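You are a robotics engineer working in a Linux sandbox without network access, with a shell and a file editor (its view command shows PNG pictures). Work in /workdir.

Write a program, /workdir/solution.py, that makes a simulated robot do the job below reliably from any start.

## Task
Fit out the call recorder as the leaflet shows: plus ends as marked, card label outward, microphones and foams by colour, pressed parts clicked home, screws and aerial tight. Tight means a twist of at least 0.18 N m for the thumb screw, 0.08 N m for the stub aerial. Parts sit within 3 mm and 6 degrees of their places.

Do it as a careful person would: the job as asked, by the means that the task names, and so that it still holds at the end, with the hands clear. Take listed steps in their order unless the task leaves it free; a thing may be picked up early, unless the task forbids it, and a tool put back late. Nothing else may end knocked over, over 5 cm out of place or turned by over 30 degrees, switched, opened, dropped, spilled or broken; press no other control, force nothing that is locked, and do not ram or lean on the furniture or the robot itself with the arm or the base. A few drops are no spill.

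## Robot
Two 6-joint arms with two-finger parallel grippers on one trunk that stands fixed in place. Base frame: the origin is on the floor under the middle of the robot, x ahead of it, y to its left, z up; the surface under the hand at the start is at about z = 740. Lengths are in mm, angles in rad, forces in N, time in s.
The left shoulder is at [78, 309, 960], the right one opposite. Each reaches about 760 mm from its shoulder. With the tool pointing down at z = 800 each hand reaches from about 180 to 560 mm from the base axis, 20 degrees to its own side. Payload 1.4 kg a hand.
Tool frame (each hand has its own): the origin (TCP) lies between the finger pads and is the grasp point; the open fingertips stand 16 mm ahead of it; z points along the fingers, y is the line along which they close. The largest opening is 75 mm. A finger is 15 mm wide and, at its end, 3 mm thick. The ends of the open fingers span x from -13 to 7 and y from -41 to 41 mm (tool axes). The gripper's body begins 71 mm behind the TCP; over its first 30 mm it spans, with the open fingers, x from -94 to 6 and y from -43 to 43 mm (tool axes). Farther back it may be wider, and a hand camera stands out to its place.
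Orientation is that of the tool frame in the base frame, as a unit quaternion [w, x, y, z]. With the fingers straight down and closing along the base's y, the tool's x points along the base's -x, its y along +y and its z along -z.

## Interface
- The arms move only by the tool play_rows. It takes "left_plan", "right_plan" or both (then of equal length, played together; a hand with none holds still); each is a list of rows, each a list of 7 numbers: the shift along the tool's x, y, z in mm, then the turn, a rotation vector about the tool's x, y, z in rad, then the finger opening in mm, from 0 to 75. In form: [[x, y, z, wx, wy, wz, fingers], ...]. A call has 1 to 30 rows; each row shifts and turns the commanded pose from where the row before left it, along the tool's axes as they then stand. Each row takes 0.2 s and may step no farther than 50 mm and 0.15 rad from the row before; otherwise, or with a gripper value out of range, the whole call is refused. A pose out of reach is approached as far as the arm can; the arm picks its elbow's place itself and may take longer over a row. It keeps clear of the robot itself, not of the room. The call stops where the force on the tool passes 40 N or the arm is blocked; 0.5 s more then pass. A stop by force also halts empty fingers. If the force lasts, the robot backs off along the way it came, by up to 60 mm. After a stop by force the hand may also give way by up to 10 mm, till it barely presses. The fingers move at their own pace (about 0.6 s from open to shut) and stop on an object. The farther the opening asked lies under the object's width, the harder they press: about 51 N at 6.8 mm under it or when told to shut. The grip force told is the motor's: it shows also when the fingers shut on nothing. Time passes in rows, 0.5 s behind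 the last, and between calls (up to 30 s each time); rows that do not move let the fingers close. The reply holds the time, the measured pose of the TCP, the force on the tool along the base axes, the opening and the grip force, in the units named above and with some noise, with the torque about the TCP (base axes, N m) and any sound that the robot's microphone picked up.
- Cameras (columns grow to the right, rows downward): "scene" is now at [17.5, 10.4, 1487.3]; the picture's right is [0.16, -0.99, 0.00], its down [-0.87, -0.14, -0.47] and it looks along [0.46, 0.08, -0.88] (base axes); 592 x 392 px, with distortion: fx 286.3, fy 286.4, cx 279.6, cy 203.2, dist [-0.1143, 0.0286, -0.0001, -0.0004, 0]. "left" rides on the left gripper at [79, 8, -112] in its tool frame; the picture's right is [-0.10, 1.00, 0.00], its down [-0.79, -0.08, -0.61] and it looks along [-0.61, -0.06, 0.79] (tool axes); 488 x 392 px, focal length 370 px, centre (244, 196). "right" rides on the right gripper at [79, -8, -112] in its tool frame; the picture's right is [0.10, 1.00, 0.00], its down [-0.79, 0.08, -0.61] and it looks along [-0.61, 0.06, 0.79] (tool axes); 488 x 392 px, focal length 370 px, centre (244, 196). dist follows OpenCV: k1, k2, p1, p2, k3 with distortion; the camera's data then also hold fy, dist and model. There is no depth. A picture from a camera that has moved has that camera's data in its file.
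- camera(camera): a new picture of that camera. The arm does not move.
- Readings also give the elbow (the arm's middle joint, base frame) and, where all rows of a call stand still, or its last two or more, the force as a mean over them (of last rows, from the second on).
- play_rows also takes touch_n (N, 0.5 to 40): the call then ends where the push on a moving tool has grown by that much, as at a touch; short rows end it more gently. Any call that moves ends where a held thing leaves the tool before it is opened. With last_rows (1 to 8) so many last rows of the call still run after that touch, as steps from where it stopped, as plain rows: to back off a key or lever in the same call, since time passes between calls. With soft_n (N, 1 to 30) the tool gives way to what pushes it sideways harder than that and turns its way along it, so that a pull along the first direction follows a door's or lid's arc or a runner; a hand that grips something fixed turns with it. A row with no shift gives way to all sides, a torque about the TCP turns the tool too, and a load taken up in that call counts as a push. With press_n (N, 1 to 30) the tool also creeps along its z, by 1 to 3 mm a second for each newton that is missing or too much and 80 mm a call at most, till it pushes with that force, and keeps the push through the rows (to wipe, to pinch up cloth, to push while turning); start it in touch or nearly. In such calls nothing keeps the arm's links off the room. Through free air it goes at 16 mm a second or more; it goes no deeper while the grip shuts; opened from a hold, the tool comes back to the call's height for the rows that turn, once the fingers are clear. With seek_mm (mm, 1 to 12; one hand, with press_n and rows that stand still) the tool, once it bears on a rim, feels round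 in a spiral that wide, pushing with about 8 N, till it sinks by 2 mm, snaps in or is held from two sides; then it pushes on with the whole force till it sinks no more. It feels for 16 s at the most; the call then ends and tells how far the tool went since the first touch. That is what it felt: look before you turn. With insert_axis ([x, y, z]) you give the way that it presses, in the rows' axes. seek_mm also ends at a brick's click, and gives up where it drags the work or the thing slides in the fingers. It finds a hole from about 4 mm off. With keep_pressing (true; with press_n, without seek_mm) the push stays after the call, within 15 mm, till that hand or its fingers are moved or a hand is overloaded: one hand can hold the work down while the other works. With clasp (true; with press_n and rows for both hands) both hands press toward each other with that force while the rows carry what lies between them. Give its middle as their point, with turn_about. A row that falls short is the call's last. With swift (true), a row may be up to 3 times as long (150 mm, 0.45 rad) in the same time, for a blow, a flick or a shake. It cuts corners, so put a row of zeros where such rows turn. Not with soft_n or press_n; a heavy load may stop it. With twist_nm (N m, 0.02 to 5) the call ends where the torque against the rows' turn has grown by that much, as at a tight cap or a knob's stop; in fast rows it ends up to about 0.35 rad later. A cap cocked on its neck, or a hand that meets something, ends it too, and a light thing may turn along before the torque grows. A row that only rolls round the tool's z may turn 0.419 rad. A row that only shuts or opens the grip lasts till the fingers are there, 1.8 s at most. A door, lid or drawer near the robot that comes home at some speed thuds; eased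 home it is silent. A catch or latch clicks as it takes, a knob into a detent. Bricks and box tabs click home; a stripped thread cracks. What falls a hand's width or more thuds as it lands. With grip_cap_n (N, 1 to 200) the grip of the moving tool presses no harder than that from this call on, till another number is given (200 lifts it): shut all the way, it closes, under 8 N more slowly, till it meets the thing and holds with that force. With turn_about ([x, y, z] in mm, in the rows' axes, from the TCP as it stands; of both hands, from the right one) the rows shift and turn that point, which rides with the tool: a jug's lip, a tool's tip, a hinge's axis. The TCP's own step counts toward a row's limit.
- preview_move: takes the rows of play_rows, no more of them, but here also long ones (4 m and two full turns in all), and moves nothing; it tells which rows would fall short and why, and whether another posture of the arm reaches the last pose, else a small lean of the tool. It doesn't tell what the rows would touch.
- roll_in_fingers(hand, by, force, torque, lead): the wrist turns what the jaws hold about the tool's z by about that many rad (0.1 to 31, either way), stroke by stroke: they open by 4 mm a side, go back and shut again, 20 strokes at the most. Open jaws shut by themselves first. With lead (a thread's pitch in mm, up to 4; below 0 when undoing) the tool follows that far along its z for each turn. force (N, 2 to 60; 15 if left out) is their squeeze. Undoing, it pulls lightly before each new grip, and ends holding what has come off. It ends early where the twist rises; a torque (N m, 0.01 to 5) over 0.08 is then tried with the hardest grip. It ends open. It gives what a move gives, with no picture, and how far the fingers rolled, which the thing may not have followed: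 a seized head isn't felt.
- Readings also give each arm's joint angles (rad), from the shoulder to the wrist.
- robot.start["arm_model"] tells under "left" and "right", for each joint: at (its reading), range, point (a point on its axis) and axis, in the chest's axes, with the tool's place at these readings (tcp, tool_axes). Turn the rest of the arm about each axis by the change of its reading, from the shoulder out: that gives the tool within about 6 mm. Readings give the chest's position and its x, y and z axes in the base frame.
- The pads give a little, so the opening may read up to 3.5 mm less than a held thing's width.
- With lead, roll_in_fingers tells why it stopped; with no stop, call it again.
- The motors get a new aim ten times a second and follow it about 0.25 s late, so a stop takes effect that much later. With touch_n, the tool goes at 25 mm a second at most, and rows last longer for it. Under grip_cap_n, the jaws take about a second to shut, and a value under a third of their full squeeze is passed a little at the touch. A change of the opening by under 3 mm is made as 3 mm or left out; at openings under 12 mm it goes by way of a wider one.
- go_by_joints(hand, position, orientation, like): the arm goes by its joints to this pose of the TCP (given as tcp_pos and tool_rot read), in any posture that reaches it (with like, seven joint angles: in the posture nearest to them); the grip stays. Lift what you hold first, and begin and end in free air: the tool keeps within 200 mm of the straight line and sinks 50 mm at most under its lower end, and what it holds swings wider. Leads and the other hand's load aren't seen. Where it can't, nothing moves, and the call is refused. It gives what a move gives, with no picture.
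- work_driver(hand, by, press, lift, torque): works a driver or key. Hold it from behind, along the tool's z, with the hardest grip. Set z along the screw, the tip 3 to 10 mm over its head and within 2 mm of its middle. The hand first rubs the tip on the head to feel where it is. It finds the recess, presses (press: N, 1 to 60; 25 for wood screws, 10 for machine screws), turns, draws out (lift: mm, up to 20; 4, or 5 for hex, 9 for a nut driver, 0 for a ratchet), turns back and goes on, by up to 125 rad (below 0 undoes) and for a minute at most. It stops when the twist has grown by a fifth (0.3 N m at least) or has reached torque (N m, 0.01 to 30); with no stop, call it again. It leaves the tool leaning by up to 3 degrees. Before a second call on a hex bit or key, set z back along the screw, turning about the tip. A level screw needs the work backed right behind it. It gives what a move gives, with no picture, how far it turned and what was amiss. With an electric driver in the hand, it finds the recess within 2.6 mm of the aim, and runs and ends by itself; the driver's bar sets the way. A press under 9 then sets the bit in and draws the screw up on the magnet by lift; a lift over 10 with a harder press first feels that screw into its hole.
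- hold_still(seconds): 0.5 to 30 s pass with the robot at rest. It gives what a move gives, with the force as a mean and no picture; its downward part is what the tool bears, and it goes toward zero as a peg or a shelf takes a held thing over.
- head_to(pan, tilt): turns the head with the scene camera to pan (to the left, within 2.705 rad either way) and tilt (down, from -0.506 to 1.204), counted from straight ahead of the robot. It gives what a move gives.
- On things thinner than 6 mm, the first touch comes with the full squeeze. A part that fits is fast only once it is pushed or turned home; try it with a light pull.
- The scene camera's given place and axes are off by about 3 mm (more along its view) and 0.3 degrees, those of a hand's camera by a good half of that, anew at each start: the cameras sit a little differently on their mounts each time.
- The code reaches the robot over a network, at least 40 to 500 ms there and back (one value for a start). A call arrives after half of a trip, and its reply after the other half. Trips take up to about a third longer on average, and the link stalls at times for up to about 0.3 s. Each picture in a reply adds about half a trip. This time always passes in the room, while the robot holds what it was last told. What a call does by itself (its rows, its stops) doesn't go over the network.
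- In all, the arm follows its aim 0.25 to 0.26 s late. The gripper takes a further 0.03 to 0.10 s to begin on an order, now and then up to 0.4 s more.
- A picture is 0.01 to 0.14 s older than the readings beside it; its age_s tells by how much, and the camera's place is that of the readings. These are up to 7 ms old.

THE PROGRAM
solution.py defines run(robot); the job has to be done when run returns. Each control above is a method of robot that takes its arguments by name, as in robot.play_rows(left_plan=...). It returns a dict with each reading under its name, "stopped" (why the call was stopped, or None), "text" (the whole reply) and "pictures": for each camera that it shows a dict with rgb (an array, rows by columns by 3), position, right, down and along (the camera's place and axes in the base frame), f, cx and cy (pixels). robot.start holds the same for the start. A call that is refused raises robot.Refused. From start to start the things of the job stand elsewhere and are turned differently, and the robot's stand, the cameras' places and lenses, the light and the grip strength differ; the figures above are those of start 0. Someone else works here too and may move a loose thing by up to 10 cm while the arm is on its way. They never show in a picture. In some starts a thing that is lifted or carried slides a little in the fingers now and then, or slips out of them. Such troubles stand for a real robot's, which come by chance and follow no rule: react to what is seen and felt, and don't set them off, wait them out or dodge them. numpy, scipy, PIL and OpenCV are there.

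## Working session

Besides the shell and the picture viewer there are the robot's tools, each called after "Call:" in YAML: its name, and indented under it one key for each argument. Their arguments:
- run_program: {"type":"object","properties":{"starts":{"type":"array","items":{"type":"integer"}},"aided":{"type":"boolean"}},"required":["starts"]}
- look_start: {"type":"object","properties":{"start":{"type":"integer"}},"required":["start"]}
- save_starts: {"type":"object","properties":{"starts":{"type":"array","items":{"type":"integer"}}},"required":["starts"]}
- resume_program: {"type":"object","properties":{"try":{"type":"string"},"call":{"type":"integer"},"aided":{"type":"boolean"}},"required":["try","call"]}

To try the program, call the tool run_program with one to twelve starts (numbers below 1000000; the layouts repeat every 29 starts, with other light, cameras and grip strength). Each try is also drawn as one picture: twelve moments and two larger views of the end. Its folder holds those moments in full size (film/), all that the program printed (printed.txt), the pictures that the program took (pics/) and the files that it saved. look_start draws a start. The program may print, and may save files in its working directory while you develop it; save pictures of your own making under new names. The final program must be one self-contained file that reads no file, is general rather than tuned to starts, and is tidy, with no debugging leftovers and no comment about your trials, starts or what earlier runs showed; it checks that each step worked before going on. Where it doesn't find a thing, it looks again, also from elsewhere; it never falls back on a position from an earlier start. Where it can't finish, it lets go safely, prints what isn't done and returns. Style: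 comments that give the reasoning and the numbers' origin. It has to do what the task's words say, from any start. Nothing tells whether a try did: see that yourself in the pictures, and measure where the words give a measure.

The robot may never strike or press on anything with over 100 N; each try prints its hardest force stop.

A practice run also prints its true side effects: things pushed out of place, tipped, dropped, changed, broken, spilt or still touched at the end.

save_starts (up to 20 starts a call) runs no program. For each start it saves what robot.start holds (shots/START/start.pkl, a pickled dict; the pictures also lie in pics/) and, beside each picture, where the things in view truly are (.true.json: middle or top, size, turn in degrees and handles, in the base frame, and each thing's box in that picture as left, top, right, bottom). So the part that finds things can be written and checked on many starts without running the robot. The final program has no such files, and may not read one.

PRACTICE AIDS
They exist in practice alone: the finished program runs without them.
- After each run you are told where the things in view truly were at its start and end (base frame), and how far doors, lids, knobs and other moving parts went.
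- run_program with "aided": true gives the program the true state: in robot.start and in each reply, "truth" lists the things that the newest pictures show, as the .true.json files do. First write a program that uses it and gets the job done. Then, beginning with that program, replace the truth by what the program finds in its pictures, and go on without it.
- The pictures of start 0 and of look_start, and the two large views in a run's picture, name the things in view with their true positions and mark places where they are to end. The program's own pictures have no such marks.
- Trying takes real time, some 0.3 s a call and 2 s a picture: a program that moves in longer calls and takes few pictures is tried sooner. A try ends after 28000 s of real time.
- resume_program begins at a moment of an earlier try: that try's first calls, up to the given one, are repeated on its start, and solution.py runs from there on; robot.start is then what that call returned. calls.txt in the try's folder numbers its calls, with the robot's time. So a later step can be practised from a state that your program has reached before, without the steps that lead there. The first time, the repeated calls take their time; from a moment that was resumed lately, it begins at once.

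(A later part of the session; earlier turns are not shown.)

```bash
cd /workdir && cat dev/p8_job.py
```

```text
from p7_hands import *

# --------------------------------------------------------------------- job

class Place:
    """Where a part goes on its host. It first meets the host `entry` mm over that place,
    finds its way in from `capture` mm aside (along the host's x and y), and then rests `loose`
    mm over it till it is pushed (with `push` N at most) or turned (to `torque` N m)."""

    def __init__(self, name, parts, host, local, entry, capture, loose, push=0.0, clicks=False, torque=0.0):
        self.name, self.parts, self.host, self.local = name, parts, host, local
        self.entry, self.capture, self.loose = entry, capture * np.ones(2), loose
        self.push, self.clicks, self.torque = push, clicks, torque
        self.kind, self.part = parts[0].kind, None      # part: the one that is fitted here
        self.lead = self.kind.middle if self.kind is CELL else np.zeros(3)      # the point that is aimed
        self.searches = 0       # how often its part has been searched for in vain
        self.balks = 0          # how often no hand has had room at its part
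        self.misses = 0         # how often the held part has not gone in
        self.pushes = 0         # how often it has had the full push
        self.turned = 0.0       # how far it has been screwed in, in rad
        self.felt = False       # whether it has clicked, or stopped the turning hand

    @property
    def pose(self):
        return self.host.pose @ self.local

    def goals(self):
        """Both ends of the drier are alike."""
        flips = (0, np.pi) if self.kind is DRIER else (0,)
        return [self.pose @ about(self.kind.middle, np.r_[0, 0, 0, a, 0, 0]) for a in flips]

    def miss(self, part):
        """How far a part is from here sideways and upward, and by what angle."""
        way = part.centre - apply(self.pose, self.kind.middle)
        if self.kind.turns:
            return norm(way[:2]), way[2], norm(gap(self.pose, part.pose)[3:])
        return norm(way[:2]), way[2], min(np.arccos(np.clip(goal[:3, 2] @ part.pose[:3, 2], -1, 1)) for goal in self.goals())

    def holds(self, part):
        """Whether a part rests in the mouth of this place."""
        aside, high, angle = self.miss(part)
        if self.kind.big:
            return aside < 4 and high < self.loose + 2 and angle < 0.04
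        return aside < 6 + 10 * angle and -6 < high < self.loose + 5 and angle < 0.25


class Aim:
    """A held part on its way to a place, and how it is to be turned there."""

    def __init__(self, stance, part, place):
        self.arm, self.part, self.place = stance.arm, part, place
        self.spin = inv(place.pose) @ stance.tool @ part.local
        self.lead = apply(inv(self.spin), place.lead)       # the aimed point, on the part

    @property
    def tip(self):
        """The aimed point, on the tool."""
        return apply(self.part.local, self.lead)

    @property
    def over(self):
        """Where that point is, counted from where it is to end."""
        return apply(self.part.pose, self.lead) - apply(self.place.pose @ self.spin, self.lead)

    def tool(self, height, aside=(0, 0)):
        return shift(*aside, height) @ self.place.pose @ self.spin @ inv(self.part.local)

    def trim(self, height, aside, within, **options):
        """Sets the part at this height, to `within` mm sideways."""
        kind = self.part.kind
        yaw = 0.005 if kind.big else 0.02 if kind.turns or kind is CELL else 0.2
        self.arm.trim(self.tip, self.tool(height, aside), (within, 1.8, 0.012 if kind.big else 0.03, yaw), **options)

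    def poise(self, height, aside):
        """Sets the part so that a dip will bring it to the mouth at `aside`. Returns where it will truly come."""
        drift, entry = self.arm.arc(self.tip)[0][:2], self.place.entry
        self.trim(height, aside - drift * (height - entry), max(0.35 * self.place.capture.min(), 0.4), drift=drift)
        return self.over[:2] + drift * (self.over[2] - entry)

    def dip(self, height):
        self.arm.dip(self.tip, self.over[2] - height)

    def probe(self, height):
        """Whether the part gets down to this height. It goes in dips that press with some 5 N where they meet a rim."""
        lead, stalls = 5 / (STIFF[1] * self.arm.arc(self.tip)[1] ** 2), 0
        while self.over[2] > height and stalls < 2:
            before = self.over[2]
            self.dip(max(min(before, max(self.place.entry, before - 4.5)) - lead, height - 4.5))
            stalls += before - self.over[2] < 1.5
        return self.over[2] < height


class Job(Hands):
    """Fits out the recorder."""

    def __init__(self, robot):
        super().__init__(robot)
        w = self.world
        # In the leaflet's order. A push fit takes 25 N at most.
        self.places = [Place("cell", w.cells, w.case, shift(*xy, 22) @ turn(HALF * Y) @ shift(-CELL.middle), 18, 2, 8, 32, True)
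                       for xy in CRADLES]
        self.places += [Place("card", [w.card], w.case, shift(*SLOT, FLOOR), 11, (4, 0.8), 5, 32, True),
                        Place("drier", [w.drier], w.case, shift(*RING, FLOOR), 9, 1.2, 0, 8),
                        Place("lid", [w.lid], w.case, shift(0, BOSSES[0][1], RIM - 6), 6, 1.2, 0, 12)]
        self.places += [Place("thumb screw", w.screws, w.lid, shift(x, 0, 0), 23, 1.6, 5.7, torque=0.18) for x, _ in BOSSES]
        self.places += [Place("aerial", [w.aerial], w.case, shift(*STUD, DECK), 9, 1.4, 3, torque=0.08)]
        self.places += [Place(c + " microphone", [w.microphones[c]], w.case, shift(*xy, DECK - 12), 12, 1.8, 2, 32, True)
                        for c, xy in SOCKETS.items()]
        for colour, foam in w.foams.items():
            foam.perch = Place(colour + " foam", [foam], w.case, shift(*SOCKETS[colour], 69), 24, 2.2, 1.5, 32, True)
            self.places.append(foam.perch)

    # ---------------------------------------------------------- planning
    def puts(self, part, goals, keys):
        """Of the (arm, grip) in `keys`, those that can put a part at a goal, with their costs."""
        obstacles, out = self.planner.obstacles([part]), {}
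        for arm, grip in keys:
            costs = [s.cost for goal in goals for s in self.planner.stances(arm, part, goal, grip, obstacles, placing=True)]
            if costs:
                out[arm, grip] = min(costs)
        return out

    def direct(self, part, place, takes, choosy=True):
        """(cost, stance) of the best way to take a part and fit it in one go, or None.
        A screw's head is too short to be swivelled into line by the pads."""
        keys = [key for key, s in takes.items() if not choosy or (s.grip.fits and not (s.swivel and part.kind is SCREW))]
        puts = self.puts(part, place.goals(), keys)
        return min(((takes[key].cost + cost, takes[key]) for key, cost in puts.items()), key=lambda t: t[0], default=None)

    def stops(self, part, tilts, avoid=()):
        """Poses on the table, at these tilts, where a part may be laid down for a while; best first, with their costs."""
        world, kind = self.world, part.kind
        obstacles, reach = self.planner.obstacles([part], extra=avoid), min(kind.size, 60)
        step, yaws = (20, 12) if kind.big else (40, 8)
        spots = np.mgrid[280:580:step, -480:481:step, TABLE:TABLE + 1].reshape(3, -1).T
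        room = obstacles.distances(np.c_[spots + 12 * Z, np.full(len(spots), reach)], far=60, table=False)
        room = np.minimum(room, world.inside(spots) - reach - 40)       # round things may roll
        far = np.max([np.linalg.norm((spots - arm.foot[:3, 3])[:, :2], axis=1) for arm in world.arms], 0)
        cost = np.maximum(far - 480, 0) / 60 + 30 / np.maximum(room, 1)
        for k, tilt in itertools.product([k for k in np.argsort(cost) if room[k] > 12], tilts):
            lying = turn(tilt * Y) @ shift(-kind.middle)
            lying[2, 3] -= apply(lying, kind.mesh.points)[:, 2].min()
            for yaw in np.arange(yaws) * 2 * np.pi / yaws if tilt or kind.turns else [0]:
                pose = shift(spots[k]) @ turn(yaw * Z) @ lying
                balls = moved(pose, kind.balls)
                if not kind.big or min(obstacles.clearance(balls, table=False), world.inside(balls).min() - 15) > 12:
                    yield cost[k], pose

    def detour(self, part, takes, place=None, avoid=()):
        """(cost, stance, pose) of the best way to lay a part down elsewhere, or None.
        It costs 100 more if the part can't be taken from there straight to its place."""
        planner, obstacles = self.planner, self.planner.obstacles([part])
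        ends = self.puts(part, place.goals(), [(a, g) for a in self.world.arms for g in GRIPS[part.kind] if g.fits]) if place else {}
        starts, finals, options = sorted(takes, key=lambda key: takes[key].cost), sorted(ends, key=ends.get), []
        tilts = {part.kind.tilts[0], min(part.kind.tilts, key=lambda tilt: abs(np.cos(tilt) - part.pose[2, 2]))}
        for cost, pose in itertools.islice(self.stops(part, tilts, avoid), 1000 if part.kind.big else 300):
            puts = ((takes[a, g], s) for a, g in starts[:20] for s in planner.stances(a, part, pose, g, obstacles, placing=True))
            for take, put in itertools.islice(puts, 1):
                onward = (s.cost + ends[a, g] for a, g in finals for s in planner.stances(a, part, pose, g, obstacles)[:1])
                options.append((cost + take.cost + put.cost + min(itertools.islice(onward, 4), default=100 * bool(place)), take, pose))
            if sum(o[0] < 100 for o in options) > (40 if part.kind.big else 12) or len(options) > (400 if part.kind.big else 80):
                break
        return min((o for o in options if norm(gap(part.pose, o[2]) * (1, 1, 1, 80, 80, 0)) > 30 or o[0] < 100),
                   key=lambda o: o[0], default=None)

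    def relay(self, part, detour):
        """Carries out a detour; with none, drags the part."""
        if detour is None:
            return self.drag(part)
        _, stance, pose = detour
        log("relay", part.name, stance.arm.name, round(_, 1), pose[:3, 3], pose[:3, 2])
        self.lift(part, stance)
        self.set_down(stance.arm, pose)

    def put_aside(self, arm):
        """Lays down whatever a hand holds: as it rests, or else aslant, so that it tips over the last bit.
        If the fingertips stand out beyond it, it is let go a little higher."""
        body = self.world.held(arm)
        tilts = body.kind.tilts + ([-0.15, 0.15] if body.kind.big else [1.2, 1.9, 0.8, 2.3, 0.4, 2.7])
        for height, tilt in itertools.product((0, 8, 20), tilts):
            for _, pose in itertools.islice(self.stops(body, [tilt]), 300):
                if self.placing(arm, [shift(height * Z) @ pose]):
                    return self.set_down(arm, shift(height * Z) @ pose)
        raise Trouble(f"there is nowhere to put the {body.name}")

    def unblock(self, part):
        """Lays another loose part elsewhere, if only that is in the hand's way. Returns whether it has."""
        for other in self.world.known([part, self.world.card]):
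            if not (other.kind.big or other.fitted) and norm(other.centre - part.centre) < 200 and self.planner.takes(part, [other]):
                detour = self.detour(other, self.planner.takes(other), avoid=[drum(200, (TABLE, TABLE + 60), part.centre[:2])])
                if detour:
                    self.relay(other, detour)
                    return True
        return False

    def fetch(self, parts, place):
        """Takes one of these parts in a grip that will fit it, or brings one nearer to that."""
        takes = {p: self.planner.takes(p) for p in parts}
        if not any(takes.values()):
            if self.unblock(parts[0]):
                return
            place.balks += 1        # by turns, it is tried with less room and dragged
            takes = {p: self.planner.takes(p, strict=not place.balks % 2) for p in parts}
        plans = [(*plan, p) for p in parts for plan in [self.direct(p, place, takes[p])] if plan]
        if not plans:
            part = max(parts, key=lambda p: len(takes[p]))
            if part is self.world.card:
                return self.place_case()
            detour = self.detour(part, takes[part], place)
            makeshift = (detour is None or detour[0] > 100) and self.direct(part, place, takes[part], choosy=False)
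            if not makeshift:
                return self.relay(part, detour)
            plans = [(*makeshift, part)]
        cost, stance, part = min(plans, key=lambda plan: plan[0])
        log("=====", place.name, part.name, stance.arm.name, round(cost, 1), stance.tool[:3, 2], truth_line(part))
        place.misses, place.pushes, place.turned, place.felt = 0, 0, 0.0, False
        self.lift(part, stance)

    # ------------------------------------------------------------ the case
    def awkwardness(self, pose):
        """What speaks against working on the case at this pose: each place has to be
        in reach of an upright hand, best of the one on whose side its part lies."""
        world, cost = self.world, 0.0
        feet = np.array([arm.foot[:2, 3] for arm in world.arms])
        for place in self.places:
            if place.part is None:
                local = place.local if place.host is world.case else self.places[6].local @ place.local
                far = np.linalg.norm(apply(pose @ local, place.lead)[:2] - feet, axis=1)
                near = np.linalg.norm(np.mean([p.centre[:2] for p in place.parts], 0) - feet, axis=1).argmin()
                limit = 470 if place.torque else 490
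                cost += max(far.min() - limit, 0) / 3 + np.clip(far[near] - limit, 0, 60) / 150
        return cost

    def card_cost(self, pose, takes):
        """The card can't be laid down, so with the case at this pose one of its `takes` has to fit it."""
        goal, trunk = pose @ self.places[4].local, self.planner.trunk
        return min((0.4 * (take.cost + put.cost) - 2 for (arm, grip), take in takes.items() for put in
                    self.planner.stances(arm, self.world.card, goal, grip, trunk, placing=True)), default=20 * bool(takes))

    def place_case(self):
        """One step toward having the case within reach. Returns whether it is there."""
        world, planner, case = self.world, self.planner, self.world.case
        small = [b for b in world.known() if not b.kind.big and not b.rides(case) and b.parent is None]
        large = planner.obstacles([case] + small + [b for b in world.known() if b.rides(case)])
        corners = np.array([(x, y, 0) for x in (-115, 115) for y in (-81, 81)])
        rim = np.array([(*(a + (b - a) * t)[:2], 8, 3) for a, b in zip(corners[[0, 1, 3, 2]], corners[[1, 3, 2, 0]])
                        for t in np.arange(0, 1, 0.1)])

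        def outlook(pose):
            own = Obstacles([slab((-115, 115), (-81, 81), (0, 60))])
            blocking = [b for b in small if own.clearance(moved(inv(pose) @ b.pose, b.kind.balls), table=False) < 22]
< truncated lines 253-350 >
...mm longer and 1 mm wider than it. It goes in aslant, its low
        corner 4 mm short of one end; then it is drawn to that end, sunk, and set upright. Returns where the slot is."""
        arm, card, place = aim.arm, aim.part, aim.place
        lean, side = abs(aim.spin[0, 2]), np.sign(aim.spin[0, 2])
        way, aim.lead = side * place.pose[:3, 0], 12 * side * X
        aim.spin = shift(8 * side * X) @ aim.spin @ shift(-aim.lead)
        # A touch on the slot's wall tells how far the card stands out of the fingers.
        aim.poise(place.entry + 8, 3.4 * place.pose[:2, 1])
        aim.probe(place.entry - 7)
        log("touch", aim.over @ place.pose[:3, :3], arm.reply[arm.name + "_force"])
        if abs(aim.over[2] - place.entry) < 6:
            card.local = inv(arm.pose) @ shift(0, 0, place.entry - aim.over[2]) @ card.pose
        aim.dip(place.entry + 4.5)
        self.feel(aim, 8.5 * lean)
        arm.load_at = aim.tip
        for pull in (2, 2.6, 3.2):      # more would turn it in the fingers
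            arm.load = pull * way
            arm.unload()
            log("pulled", aim.over @ place.pose[:3, :3], arm.reply[arm.name + "_force"])
            if aim.probe(place.entry - 5):
                break
            log("drawn", aim.over @ place.pose[:3, :3], arm.reply[arm.name + "_force"])
        aim.spin, arm.load = np.eye(4), way - 3 * Z
        self.glide(arm, aim.tool(aim.over[2], aim.over[:2]), 2, 1)
        aim.lead, arm.load = place.lead, 0.5 * way
        log("upright", aim.over @ place.pose[:3, :3], arm.reply[arm.name + "_force"])
        return aim.over[:2]

    def study(self, place):
        """The hand that holds the card sees it on edge, which doesn't show how it leans in its own plane.
        So a free hand looks at its face: in the other one, or in the slot, where it may be wedged on a corner."""
        world, card, wedges = self.world, self.world.card, []
        holder = card.parent if card.parent in world.arms else None
        if holder:
            self.travel(holder, holder.solve(shift(380, 220 * holder.side, 900) @ DOWN))
        else:
            for lean in both(0.3, 0.55, 0.8, 1.05, 1.3):
                side, sin, cos = np.sign(lean), abs(np.sin(lean)), np.cos(lean)
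                corner = shift(side * (12 - 24 * sin ** 2), 0, 12 - 24 * sin * cos)
                wedges.append(place.pose @ corner @ turn(lean * Y) @ shift(-12 * side * X))
        view = self.face(card.centre, [a for a in world.arms if a is not holder], 300 if holder else 240, card.pose[:3, 1])
        if view:
            world.sight(view, world.case)
            world.belief.loosen(card.slot, (2, 0, 3, 0, 0.15, 0))
            card.sure = bool(world.sight(view, card, 0.5, guesses=wedges) or holder)
            log("study", card.sure, gap(place.pose if not holder else holder.pose @ inv(self.grips[holder].pose), card.pose), card.pose[:3, 2], errs(world, [card, world.case]), truth_line(card), view)

    def seat(self, arm, place):
        """Lowers the held part into the mouth of its place. Returns the stance."""
        part = self.world.held(arm)
        # At 0.14 rad, the card's low corner sinks 3 mm before the other one meets the rim.
        choices = [[place.pose @ turn(a * Y) for a in both(lean)] for lean in (0.14, 0.09)] if part.kind is CARD else [place.goals()]
        stance = next(filter(None, (self.placing(arm, goals) for goals in choices)), None)
        place.misses += 1
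        if stance is None:
            place.misses += 3
            raise Trouble(f"the {part.name} lies badly in the hand")
        aim = Aim(stance, part, place)
        self.line_up(aim)
        if part.kind.soft:
            # A foam cocks on the head's rim up to 5 mm down. Beyond that it is let go, lest it pinch the head, and slides on by itself.
            self.feel(aim, 8)
            self.relax(arm)
            arm.set_grip(self.grips[arm].width + 3)
            arm.play([arm.aim] * 2)
            part.local = inv(arm.pose) @ shift(0, 0, place.loose) @ place.pose
            return stance
        aside = self.thread(aim) if part.kind is CARD else self.feel(aim, min(4.5, (place.entry - place.loose) / 2))
        self.glide(arm, aim.tool(place.loose - 4, aside), 3)
        log("glided", aim.over, arm.reply[arm.name + "_force"])
        if aim.over[2] > place.loose + 2.5 and "snap" not in arm.heard:
            self.press(arm, aim.tip, 6)
        if (aim.over[2] > place.loose + 3.5 or norm(aim.over[:2]) > 9) and "snap" not in arm.heard:
            raise Trouble(f"the {part.name} did not go down into its place")
        return stance

    def press(self, arm, tip, most):
        """Pushes straight down at `tip`, harder and harder, till there is a click."""
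        start, arm.load = arm.pose, np.zeros(3)
        for force in np.linspace(0, most, 1 + int(np.ceil(most / 6)))[1:]:
            q = arm.solve(shift(0, 0, (arm.pose - start)[2, 3]) @ start, 0.02)
            q = arm.q.copy() if q is None else q
            arm.bear(tip, q, force + np.array([-4, -2, -1, 0, 0]))
            log("bear", force, (arm.pose - start)[:3, 3], arm.reply[arm.name + "_force"], arm.reply["stopped"], self.peek(arm))
            if arm.reply["stopped"] or "snap" in arm.heard:
                break
        arm.bear(tip, arm.q.copy(), force * np.array([0.6, 0.3, 0, 0]))

    def peek(self, arm):  # DEV
        pass  # DEV

    def press_home(self, arm, place, tip=None):
        self.press(arm, apply(self.world.held(arm).local, place.lead) if tip is None else tip, place.push)
        place.pushes += 1
        place.felt |= "snap" in arm.heard

    def tamp(self, part, place):
        """Pushes a foam down with the fingertips on its top; in a grip it would pinch the microphone."""
        grip, obstacles = Grip(shift(0, 0, part.kind.length) @ DOWN @ shift(-FINGERTIP), 0), self.planner.obstacles([part])
        stance = min((s for arm in self.world.arms for s in self.planner.stances(arm, part, part.pose, grip, obstacles)),
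                     key=lambda s: s.cost, default=None)
        if stance is None:
            raise Trouble(f"the hand can't stand over the {part.name}")
        self.hover(stance, part)
        stance = self.follow_up(part, stance)
        arm, arm.grip, arm.heard = stance.arm, 8, ""
        self.glide(arm, stance.raised(7), 6)
        arm.trim(FINGERTIP, stance.raised(7), (1.2, 3, 0.03, 0.2), 5)
        self.glide(arm, stance.tool, 4, 0)
        self.press_home(arm, place, FINGERTIP)
        part.put(place.pose, (1, 1, 3, 0.03, 0.03, 0), place.host)
        self.draw_back(arm, part)

    def sweep(self, arm, part, pose, grip):
        """The longest run of stances, 15 degrees apart, through which a hand can turn clockwise."""
        stances = sorted(self.planner.stances(arm, part, pose, grip, self.planner.obstacles([part])),
                         key=lambda s: -arm.solve(s.tool)[5])
        breaks = [k + 1 for k, (a, b) in enumerate(zip(stances, stances[1:])) if norm(gap(a.tool, b.tool)[3:]) > 0.3]
        return max(np.split(np.array(stances, object), breaks), key=len)

    def tighten(self, part, place):
        """Turns a screw or the aerial, stroke by stroke, till it is tight. Both have a pitch of 1 mm."""
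        def due():
            return shift(0, 0, max(place.loose - place.turned / (2 * np.pi), 0)) @ place.pose

        part.put(due(), (0.7, 0.7, 1.5, 0.02, 0.02, 0), place.host)
        run = max((self.sweep(arm, part, part.pose, grip) for arm in self.world.arms
                   for grip in GRIPS[part.kind] if grip.pose[2, 2] < -0.99), key=len)
        if len(run) < 4:
            raise Trouble(f"there is no room to turn the {part.name}")
        arm, grip, opening = run[0].arm, run[0].grip, min(s.opening for s in run)
        first, axis = inv(part.pose) @ run[0].tool, inv(grip.pose)[:3, 3]
        self.approach(part, run[0])
        if not place.holds(part):
            raise Trouble(f"the {part.name} is not in its thread")
        # A stroke has to fit into one call. The pads slip at some 0.013 N m for each newton
        # of grip; they are set to slip at about twice the twist asked, which spares the thread.
        span, squeeze, stiff = min((len(run) - 1) * np.pi / 12, 3.9), 10 + 90 * place.torque, 0
        log("strokes of", span, arm.name, opening, truth_line(part))
        for stroke in range(int(2 * np.pi * (place.loose + 2) / span) + 8):
            path = [arm.solve(due() @ first @ about(axis, np.r_[0, 0, 0, 0, 0, a]), 0.02) for a in np.arange(0, span, 0.132)]
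            path = [q for q in path if q is not None][:9 if stiff else None]       # slipping pads creep off the head
            self.go(arm, [q for q in path[::-1] if q[5] > arm.q[5]] or path[:1], 1)
            arm.trim(GRASP, arm.frames(path[0])[-1], (1.2, 2, 0.03, 0.1), 4)
            self.shut(part, run[0], squeeze)
            arm.load, arm.load_at = -3 * Z, GRASP       # a light push starts the thread
            arm.follow(path, 0)
            stop, twist = arm.reply["stopped"] or "", abs(arm.reply[arm.name + "_torque"][2])
            place.turned += abs(path[0][5] - arm.q[5])
            astray = norm((apply(arm.pose, axis) - place.pose[:3, 3])[:2])
            log(" stroke", stroke, round(twist, 2), round(place.turned, 1), gap(arm.frames(path[-1])[-1], arm.pose), arm.reply[arm.name + "_force"], arm.width, stop)
            self.relax(arm)
            arm.set_grip(opening, grip_cap_n=200)
            if astray > 15 or (stop and "left the tool" not in stop):
                raise Trouble(stop or f"the {part.name} does not turn true")
            # The joints' friction adds up to 0.08 N m to the reading. So the twist has to be felt
            # twice, and more often if it comes before the thread can have run down.
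            if twist > place.torque + 0.08:
                stiff += 1
            elif stop or twist > 0.11:
                squeeze *= 1.15     # the pads slip too soon
            if stiff >= (2 if place.turned > 5 * place.loose else 4):
                place.felt = True
                break
        part.put(due(), (0.7, 0.7, 1.5, 0.02, 0.02, 0), place.host)
        self.draw_back(arm, part)

    def fit(self, arm, place):
        """Sets the held part into its place, and presses it home if the hand stands upright."""
        part, arm.heard = self.world.held(arm), ""
        stance = self.seat(arm, place)
        if place.push and not part.kind.soft and arm.pose[2, 2] < -0.95:
            self.press_home(arm, place)
        place.felt |= "snap" in arm.heard
        self.let_go(arm, stance.opening, place.host)

    def finish(self, part, place):
        """Brings home a part that rests in the mouth of its place."""
        if place.torque:
            return self.tighten(part, place)
        if part.kind.soft:
            return self.tamp(part, place)
        upright = [s for s in self.planner.takes(part).values() if s.tool[2, 2] < -0.95 and s.grip.fits]
        if not upright:
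            raise Trouble(f"the hand can't stand over the {part.name}")
        stance = self.approach(part, min(upright, key=lambda s: s.cost + 30 * s.tool[2, 2]))
        self.take(part, stance)
        self.press_home(stance.arm, place)
        self.let_go(stance.arm, stance.opening, place.host)

    def check(self, part, place):
        """Counts a part as fitted if it has clicked, or is tight and looks so. Where only the pictures can tell, they must have
        shown it within narrower bounds; a part that should have clicked must also have had the full push twice."""
        if part is self.world.card and not place.felt:
            self.study(place)
        aside, high, angle = place.miss(part)
        if place.felt:
            home = place.clicks or (aside < 6 and -6 < high < 3 and angle < 0.2)
        else:
            home = (part.sure and aside < 3 and -4 < high < 2.5 and angle < (0.025 if part.kind.big else 0.11)
                    and not place.torque and place.pushes >= 2 * place.clicks)
        log("check", part.name, home, place.felt, place.pushes, part.sure, np.array([aside, high, angle]), truth_line(part), truth_line(self.world.case))
        place.felt &= home
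        if home:
            part.put(part.pose if part.kind.big else place.pose, np.repeat([0.3, 0.002], 3), place.host)
            part.sure = part.fitted = True
            place.part = part

    def advance(self, place):
        """One step toward having a part fitted at this place. Returns whether it is."""
        world = self.world
        self.locate()
        arm = next((a for a in world.arms if world.held(a)), None)
        parts = [p for p in place.parts if p.known and not p.fitted]
        if not (parts and world.case.known):
            place.searches += 1
            for body in [world.case, *place.parts]:
                body.unseen |= place.searches < 3       # it may have been overlooked
            raise Trouble(f"no {place.name} or no case is to be seen")
        part = world.held(arm) if arm else next((p for p in parts if place.holds(p)), None)
        if arm and (part not in parts or (place.misses > 2 and part is not world.card)):
            self.put_aside(arm)         # a new grip may do better, but a card can't be taken off the table
        elif arm:
            if part is world.card and place.misses:
                self.study(place)
            self.fit(arm, place)
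            self.check(part, place)
        elif part:
            self.finish(part, place)
            self.check(part, place)
        elif self.awkwardness(world.case.pose) < 8 or self.place_case():
            self.fetch(parts, place)
        return place.part is not None

    def persist(self, step, tries):
        """Repeats a step till it tells that it is done."""
        troubled = False
        for _ in range(tries):
            try:
                if troubled:
                    self.recover()
                troubled = False
                if step():
                    return True
            except (Trouble, self.robot.Refused) as trouble:
                print("Trying again:", trouble)
                troubled = True
        return False

    def tidy(self):
        """Empties both hands and takes them out of the way."""
        self.recover()
        for arm in self.world.arms:
            if self.world.held(arm):
                self.put_aside(arm)
            self.park(arm)
        return True

    def work(self):
        self.survey()
        self.persist(lambda: self.locate() or self.place_case(), 12)
        # Each step builds on those before it, so the work ends at one that can't be done.
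        for place in self.places:
            if not self.persist(lambda: self.advance(place), 24):
                break
        self.persist(self.tidy, 4)
        undone = [place.name for place in self.places if place.part is None]
        print("Not fitted: " + ", ".join(undone) if undone else "The recorder is fitted out.")
```

```bash
cd /workdir && cat dev/p6_plan.py
```

```text
from p5_world import *

# ---------------------------------------------------------------- planning
# The trunk's platform and the head's mast, as the head's camera shows them.
TRUNK = [slab((-200, 170), (-420, 420), (0, 895)), drum(70, (895, 1500))]
HOVER = 45.0        # a hand comes and goes straight down and up over this height
FINGERTIP = np.array([1.0, 0, 16])


class Grip:
    """The tool's pose on a thing, the thing's width there, and what speaks against it."""

    def __init__(self, pose, width, cost=0.0, fits=True):
        self.pose, self.width, self.cost = pose, width, cost
        self.fits = fits        # whether the thing can be fitted in this grip, or only moved
        # A thing that points at the hand's camera hides its own tip.
        self.cost += 6 * max(abs(unit(MOUNT["left"][:3, 3] * (1, 0, 1)) @ inv(pose)[:3, 2]) - 0.85, 0)


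def grips(point, width, slants, depths=(7,), cost=0.0, across=(0,), fits=True):
    """Grips that close along y (turned by `across` about z) on a point, which then lies
    `depth` ahead of the TCP. The tool comes down -z, slanted about the closing line."""
    return [Grip(shift(point) @ turn(a * Z) @ turn(-np.radians(s) * Y) @ DOWN @ shift(1, 0, -d), width,
                 cost + 0.06 * (d - depths[0]), fits) for a in across for s in slants for d in depths]


def by_ends(length):
    """Grips from end to end, for a thing that lies along a wall."""
    return [Grip(shift(0, 0, length / 2) @ turn(s * HALF * X) @ DOWN @ shift(1, 0, -depth), length, 1.0 + depth / 12, False)
            for s in (-1, 1) for depth in (9, 11.5)]


def both(*degrees):
    return sorted({s * d for d in degrees for s in (-1, 1)})


STEEP, ANY = both(0, 15, 30, 40), both(0, 15, 30, 45, 55, 65, 75, 90, 110, 130)
FLIPS = (0, np.pi)
GRIPS = {
    CELL: grips((0, 0, 24), 25.4, both(90, 75, 105, 60, 120, 50, 130), (9, 12))
    + grips((0, 0, 38), 25.4, both(0, 25, 40), fits=False) + grips((0, 0, 10), 25.4, both(180, 155, 140), fits=False)
    + by_ends(49),
    CARD: grips((0, 0, 25), 2, STEEP, (10,), across=FLIPS),
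    DRIER: grips((0, 0, 22), 18.7, STEEP, (9,)) + grips((0, 0, 18), 18.7, both(45, 50), (11,))
    + grips((0, 0, 15), 18.7, both(65, 90, 115, 135), (11,), fits=False) + by_ends(30),
    SCREW: grips((0, 0, 39), 25.5, ANY, (8, 12)),
    AERIAL: grips((0, 0, 12), 20.8, ANY, (9, 12)) + by_ends(68),
    LID: grips((0, 0, 33), 14, both(0, 15), (10,), across=FLIPS)
    + [g for x in (-26, 0, 26) for g in grips((x, 0, 34), 14, both(30, 40, 47, 53), (10,), abs(x) / 30, FLIPS, False)]
    + grips((0, 0, 33), 70, STEEP, (10,), 1.5, (HALF, -HALF), False),
    CASE: [g for x in (-35, 35) for g in grips((x, 58.5, 28), 45, STEEP, (8,), across=FLIPS)]
    + [g for x in (-60, -20, 20, 60) for g in grips((x, -79.6, 20), 2.8, STEEP, (8,), 1.5, FLIPS)]
    + [g for x in (-113.6, 113.6) for y in (-55, 12) for g in grips((x, y, 20), 2.8, STEEP, (8,), 2.0, (HALF, -HALF))]}
for colour in SOCKETS:
    GRIPS[MICROPHONES[colour]] = grips((0, 0, 22), 20.2, ANY, (9, 12)) + grips((0, 0, 48), 15.6, ANY, (9, 12), 0.3) + by_ends(65)
    GRIPS[FOAMS[colour]] = grips((0, 0, 27), 31.8, ANY, (6,)) + grips((0, 0, 15), 31.8, both(155, 140, 130), (6,), fits=False)


class Stance:
    """One way for an arm to be at a thing in a grip."""

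    def __init__(self, arm, grip, tool, swivel, cost):
        self.arm, self.grip, self.tool, self.swivel, self.cost = arm, grip, tool, swivel, cost
        self.opening = 75
        # It comes and goes upward, as far as the fingers' plane allows.
        self.up = unit(Z - tool[:3, 1] * tool[2, 1])

    def raised(self, height):
        return shift(self.up * height) @ self.tool


def solids_of(kind, pose):
    return [(pose @ local, half, is_round) for local, half, is_round in kind.solids]


def level(pose):
    """A round thing's pose, spun so that its y axis is level."""
    return pose if abs(pose[2, 2]) > 0.95 else frame(Z, pose[:3, 2], pose[:3, 3])


class Planner:
    """Chooses grips and ways that the arms can manage without touching anything."""

    def __init__(self, world):
        self.world = world
        self.failed = []        # (body, tool's pose); a new try prefers another way
        self.trunk = Obstacles(TRUNK)

    def leeway(self, arm, q, hand, far):
        """The robot keeps off its trunk by its own readings, which may lie 25 mm nearer to it than the hand does."""
        return self.trunk.clearance(arm.balls(q, hand, told=True), far=far, table=False)

    def obstacles(self, but=(), arm=None, extra=()):
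        """All that stands still; with `arm`, the other arm too."""
        solids = [solid for b in self.world.known(but) if not any(b.rides(a) for a in self.world.arms)
                  for solid in solids_of(b.kind, b.pose)]
        other = arm and self.world.other(arm)
        return Obstacles([*solids, *TRUNK, *extra], other and other.balls(other.q, self.riders(other)))

    def riders(self, arm):
        """The balls of a hand and of what it holds."""
        return np.vstack([hand_balls(max(arm.width, arm.grip))]
                         + [moved(b.local, b.kind.balls) for b in self.world.things if b.parent is arm])

    def stances(self, arm, body, pose, grip, obstacles, placing=False, swivels=(0,), strict=True):
        """The ways to hold a body at `pose` in this grip, best first. A lying thing swivels
        into line as the fingers close on it. Plans are made with `strict` margins, so
        that they can still be carried out when things turn out to lie a little differently."""
        kind, out = body.kind, []
        margin, least, skew = (0.09, 1.2, 0.5) if strict else (0.04, -1.0, 0.65)
        count = kind.turns or (24 if strict else 48)
        pose = pose if kind.turns else level(pose)
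        own = Obstacles(solids_of(kind, pose))
        pivot = apply(pose @ grip.pose, (-1, 0, 9))
        for swivel in swivels:
            there = about(pivot, np.r_[0, 0, 0, 0, 0, swivel]) @ pose
            if swivel and obstacles.clearance(moved(there, kind.balls) + (0, 0, 6, 0), table=False) < least - 0.7:
                continue
            for k in range(count):
                tool = there @ turn(2 * np.pi * k / count * Z) @ grip.pose
                if tool[2, 2] > -0.35 or abs(tool[2, 1]) > skew:
                    continue
                stance = Stance(arm, grip, tool, swivel, grip.cost + 3 * abs(swivel) + 3 * abs(tool[2, 1]))
                low, high = arm.solve(tool, margin), arm.solve(stance.raised(HOVER), margin)
                if low is None or high is None or (strict and own.clearance(moved(tool, PALM), table=False) < 4):
                    continue
                costs = []
                for spare in 30 * abs(swivel) + np.array([20, 13, 7]):
                    opening = min(grip.width + spare, 75)
                    room = self.room(arm, stance, low, opening, obstacles)
                    if room > least:
                        costs.append((4 / max(room, 1) + max(1 - room, 0) + 8 / (opening - grip.width), opening))
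                    if room > 5:
                        break
                if costs:
                    cost, stance.opening = min(costs)
                    stance.cost += cost + 0.12 / min(slack(low), slack(high), 0.5) + (2.5 if placing else 1) * (1 + tool[2, 2])
                    stance.cost += sum(max(3 - 6 * norm(gap(T, tool) * (0.005, 0.005, 0.005, 1, 1, 1)), 0)
                                       for b, T in self.failed if b is body)
                    out.append(stance)
        return sorted(out, key=lambda s: s.cost)

    def room(self, arm, stance, q, opening, obstacles):
        """The least gap round a hand on its way to a stance, 8 mm at most. The
        body and the links, whose shapes are rougher, need 4 mm more."""
        hand = hand_balls(opening)
        hand[-len(PALM):, 3] += 4
        room = min(obstacles.clearance(moved(stance.tool, hand), far=8), 8)
        if room > -1:
            balls = [moved(stance.raised(h), hand) for h in (8, 20, HOVER)] + [arm.balls(q, hand[:0])]
            room = min(room, obstacles.clearance(np.vstack(balls), far=8), self.leeway(arm, q, hand, 8))
        return room

    def takes(self, body, but=(), strict=True):
        """For each arm and grip, the best stance to take a body from where it lies."""
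        pose, obstacles, best = body.pose, self.obstacles([body, *but]), {}
        lying = not body.kind.turns and abs(pose[2, 2]) < 0.5
        for swivels in ((0,), (-0.25, 0.25), (-0.5, 0.5))[:3 if lying else 1]:
            for arm in self.world.arms:
                for grip in GRIPS[body.kind]:
                    if (arm, grip) not in best:
                        for stance in self.stances(arm, body, pose, grip, obstacles, swivels=swivels, strict=strict)[:1]:
                            best[arm, grip] = stance
        return best

    def ways_out(self, body, obstacles):
        """Clear shifts on the table that bring a body nearer or give it more room, best first."""
        balls = moved(body.pose, body.kind.balls)

        def room(way):
            return obstacles.clearance(balls + np.r_[way, 0], far=20, table=False)

        def plight(way):
            far = min(norm((body.centre + way - arm.foot[:3, 3])[:2]) for arm in self.world.arms)
            return max(far - 610, 0) - (0.2 if body.kind.big else 2) * room(way) + 0.05 * norm(way)

        least, ways = min(room(np.zeros(3)) - 0.5, 6), []
        for heading in circle(1, 0):
            for way in heading * np.arange(8, 90, 8)[:, None]:
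                if room(way) < least or self.world.inside(body.centre + way) < 60:
                    break
                ways.append(way)
        ways.sort(key=plight)
        return [w for k, w in enumerate(ways) if all(unit(w) @ unit(v) < 0.99 for v in ways[:k])][:5]

    def rake(self, body):
        """A stance of the shut fingertips behind a body or, where they can't get
        there, on top of it; and the way to draw them. None if there is none."""
        obstacles, own, hand = self.obstacles([body]), Obstacles(solids_of(body.kind, body.pose)), hand_balls(0)
        heights = np.arange(apply(body.pose, body.kind.mesh.points)[:, 2].max() + 8, TABLE + 3, -2.0)
        behind, options = np.arange(-body.kind.size, min(body.kind.size, 40) + 40, 5.0), []
        for rank, way in enumerate(self.ways_out(body, obstacles)):
            tips = (body.centre * (1, 1, 0) - behind[:, None] * unit(way))[:, None] + heights[:, None] * Z
            for arm, tilt, spin in itertools.product(self.world.arms, (0, 0.4, 0.7, 0.9, 1.05, 1.2), both(0, HALF, 1.9)):
                radial = turn(np.arctan2(*(body.centre - arm.foot[:3, 3])[1::-1]) * Z)
                R = radial @ turn(-tilt * Y) @ turn(spin * Z) @ DOWN @ shift(-FINGERTIP)
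                if arm.solve(shift(tips[0, -1]) @ R) is None:
                    continue
                # How far down the hand gets at each point, and how deep it then hooks behind something.
                balls = np.pad(tips, ((0, 0), (0, 0), (0, 1)))[:, :, None] + moved(R, hand)
                free = (own.distances(balls.reshape(-1, 4), far=2).reshape(balls.shape[:3]) > 0).all(-1)
                lowest = np.maximum(np.cumprod(free, 1).sum(1) - 1, 0)
                on = own.distances((balls[np.arange(len(behind)), lowest] - (0, 0, 3, 0)).reshape(-1, 4), far=2, table=False)
                rest, on = heights[lowest], (on.reshape(len(behind), -1)[:, :len(FINGER) * 2] < 0).any(1)
                for k in range(3, len(behind)):
                    hook = rest[max(k - 8, 0):k].max() - rest[k]
                    if hook > 3 or (on[k - 3:k + 1].all() and rest[k - 3:k].min() >= rest[k]):
                        cost = 0.6 * rank - np.clip(hook, 0, 12) / 4 + 1.5 * tilt + 0.015 * behind[k] * (1 if hook > 3 else 0.3)
                        options.append((cost, arm, shift(tips[k, lowest[k]]) @ R, way + unit(way) * 12))
        for cost, arm, tool, way in sorted(options, key=lambda o: o[0]):
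            stance = Stance(arm, None, tool, 0, cost)
            stance.up = Z
            poses = [shift(way * t + Z * h) @ tool for t in (0, 0.3, 0.6, 1) for h in (0, 20, HOVER)]
            if all(q is not None and obstacles.clearance(arm.balls(q, hand), far=4, table=False) > 2
                   and obstacles.clearance(moved(T, PALM), far=8) > 6 for T in poses for q in [arm.solve(T, 0.08)]):
                return stance, way
        return None

    def route(self, arm, goal, room):
        """Joint angles to `goal` that keep `room` mm from everything; None if there is no way."""
        start, obstacles, hand = arm.q, self.obstacles(arm=arm), self.riders(arm)

        def gap_at(q):
            return min(obstacles.clearance(arm.balls(q, hand), far=room + 1), self.leeway(arm, q, hand, room) + 1)

        def lifted(q, height, draw):
            T = arm.frames(q)[-1]
            inward = unit((arm.foot[:3, 3] - T[:3, 3]) * (1, 1, 0))
            up = arm.solve(shift(Z * height + inward * draw) @ T, 0.03) if height else q
            return np.clip(q - (0, height / 450, 0, 0, 0, 0), LOW + 0.05, HIGH - 0.05) if up is None else up

        # Near its ends the way may be as tight as the ends are.
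        ends = [(q, min(gap_at(q) - 1.5, room)) for q in (start, goal)]
        low, high = [(0, 0, 0), (50, 0, 0), (0, 50, 0), (50, 50, 0)], [(110, 110, 0), (110, 110, 70), (190, 190, 70)]
        load = self.world.held(arm)
        # A large thing sags in the grip, so it is carried over all the others if it can be.
        for a, b, draw in high + low if load and load.kind.big else low + high:
            corners = [start, lifted(start, a, draw), lifted(goal, b, draw), goal]
            path = []
            for p, q in zip(corners, corners[1:]):
                n = int(np.ceil(np.abs((q - p) * (1.3, 1.3, 1.3, 1, 1, 0.5)).max() / 0.05))
                path += [p + (q - p) * (k + 1) / n for k in range(n)]
            if all(gap_at(q) >= min(least + 60 * norm(q - end) for end, least in ends + [(q, room)]) for q in path):
                return path[::-2][::-1] or [goal]
        return None
```

```bash
cd /workdir && sed -n 250,352p dev/p8_job.py
```

```text
            own = Obstacles([slab((-115, 115), (-81, 81), (0, 60))])
            blocking = [b for b in small if own.clearance(moved(inv(pose) @ b.pose, b.kind.balls), table=False) < 22]
            return self.awkwardness(pose), large.clearance(moved(pose, rim), far=70, table=False), blocking

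        options = []
        for x, y, yaw in np.mgrid[310:480:20, -200:201:25, 0:6.28:np.pi / 12].reshape(3, -1).T:
            pose = shift(x, y, TABLE) @ turn(yaw * Z)
            if world.inside(apply(pose, corners)).min() > 25 and self.awkwardness(pose) < 5:
                cost, room, blocking = outlook(pose)
                if room > 14:
                    options.append((cost + 20 / room + 1.2 * len(blocking) + 1, len(options), pose, blocking))
        cards = planner.takes(world.card) if world.card.known and not world.card.fitted else {}
        staying = self.awkwardness(case.pose) + self.card_cost(case.pose, cards)
        log("case: staying", staying, "best", [round(o[0], 1) for o in sorted(options)[:3]])
        if not options or staying < min(options)[0] + 1:
            return True
        takes, best = planner.takes(case), None
        for cost, _, pose, blocking in sorted(options)[:200]:
            if best and cost > best[0] - 1.5:
                break
            cost += self.card_cost(pose, cards)
            obstacles = planner.obstacles([case] + blocking)
            for (arm, grip), take in sorted(takes.items(), key=lambda t: t[1].cost)[:12]:
                for put in planner.stances(arm, case, pose, grip, obstacles, placing=True)[:1]:
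                    total = cost + 0.4 * (take.cost + put.cost)
                    if best is None or total < best[0]:
                        best = total, take, pose, blocking
        if staying < (best[0] - 1.5 if best else 8):
            return True
        if best is None:
            self.drag(case)
            return False
        _, take, pose, blocking = best
        log("case to", pose[:2, 3], yaw_of(pose), take.arm.name, take.grip.width, take.tool[:3, 2], [b.name for b in blocking])
        if blocking:
            avoid = [(pose @ shift(0, 0, 25), np.array([125, 91, 25]), False)]
            self.relay(blocking[0], self.detour(blocking[0], planner.takes(blocking[0]), avoid=avoid))
        else:
            self.lift(case, take)
            self.set_down(take.arm, pose)
        return False

    # ------------------------------------------------------------- fitting
    def line_up(self, aim):
        """Brings the held part over its place, and looks at both."""
        world, arm, part, place = self.world, aim.arm, aim.part, aim.place
        hosts = [world.case] + [place.host] * (place.host is not world.case)
        # The lid comes down a little away from the deck, whose top is 12 mm over the rim.
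        # The card is looked at beside its slot, which looks like its edge.
        clear, away = {LID: (12, 3), CARD: (place.entry + 3, 16)}.get(part.kind, (place.entry, 0))
        shy = -away * world.case.pose[:2, 1]
        self.park(world.other(arm))
        self.travel(arm, arm.solve(aim.tool(clear + 30, shy), 0.03))
        self.look(arm, *hosts, part)
        if not (self.gripping(arm, part) and world.case.sure):
            raise Trouble(f"the {part.name} or the case is not where it was")
        shy *= part is world.lid
        self.glide(arm, aim.tool(clear + 14, shy), 8, 0)
        self.glide(arm, aim.tool(clear + 6, shy), 3)
        self.look(arm, *hosts, *[part] * (part is not world.card), slid=1.5)
        log("in hand", gap(inv(self.grips[arm].pose), part.local), errs(world, [*hosts, part]))

    def feel(self, aim, depth):
        """Hops till the held part sinks `depth` mm into the mouth of its place. The pictures leave some doubt of
        where that is: each hop goes for the likeliest spot, and one that fails makes those round it unlikely."""
        world, arm, part, place = self.world, aim.arm, aim.part, aim.place
        point, height = apply(part.pose, aim.lead), place.entry + (3 if part is world.lid else 4.5)
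        A = (part.motion(point) - place.host.motion(point))[:2]
        doubt, spots = 2 * A @ world.belief.cov @ A.T + np.eye(2), square(41) * 6
        chance = np.exp(-0.5 * (spots @ np.linalg.inv(doubt) * spots).sum(1)) + 0.01
        mouth = place.host.pose[:2, :2] / place.capture
        near = np.linalg.norm((spots[:, None] - spots) @ mouth, axis=-1) < 1
        rest = np.inf       # the height at which the last hop ended
        for _ in range(3 if part.kind.soft else 12):
            if part is world.lid and rest > place.entry + 2:
                # It is over the deck, or has come to rest on it.
                aim.dip(17)
                shy = -3 * world.case.pose[:2, 1]
                aim.trim(17, shy, 1.2, tries=4)
                self.glide(arm, aim.tool(8.5, shy), 3)
            aside = aim.poise(height, spots[(near @ chance * (1 - 0.002 * (spots ** 2).sum(1))).argmax()])
            if part.kind.soft:
                # A foam that meets the rim slides in the light grip, which only a picture tells.
                aim.dip(place.entry - 2)
                self.glide(arm, aim.tool(place.entry - 10, aside), 2)
                self.look(arm, part, slid=2, guesses=[shift(0, 0, place.entry - aim.over[2]) @ part.pose])
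            sunk = aim.over[2] < place.entry - depth if part.kind.soft else aim.probe(place.entry - depth)
            log("hop", aside @ place.host.pose[:2, :2], "->", aim.over @ place.host.pose[:3, :3], arm.reply[arm.name + "_force"], np.sqrt(np.diag(doubt)))
            if sunk:
                return (aside + aim.over[:2]) / 2
            chance[np.linalg.norm((spots - aside) @ mouth, axis=1) < 1] *= 0.15
            rest = aim.over[2]
            if part is not world.lid:
                height = np.clip(rest + 4, height, place.entry + 9)
            aim.dip(height)
        place.misses += 2 * part.kind.soft      # it has slid as far as the fingers allow
        raise Trouble(f"the {part.name} did not find its way in")

    def thread(self, aim):
        """Starts the card in its slot, which is only 0.6 mm longer and 1 mm wider than it. It goes in aslant, its low
        corner 4 mm short of one end; then it is drawn to that end, sunk, and set upright. Returns where the slot is."""
        arm, card, place = aim.arm, aim.part, aim.place
        lean, side = abs(aim.spin[0, 2]), np.sign(aim.spin[0, 2])
```

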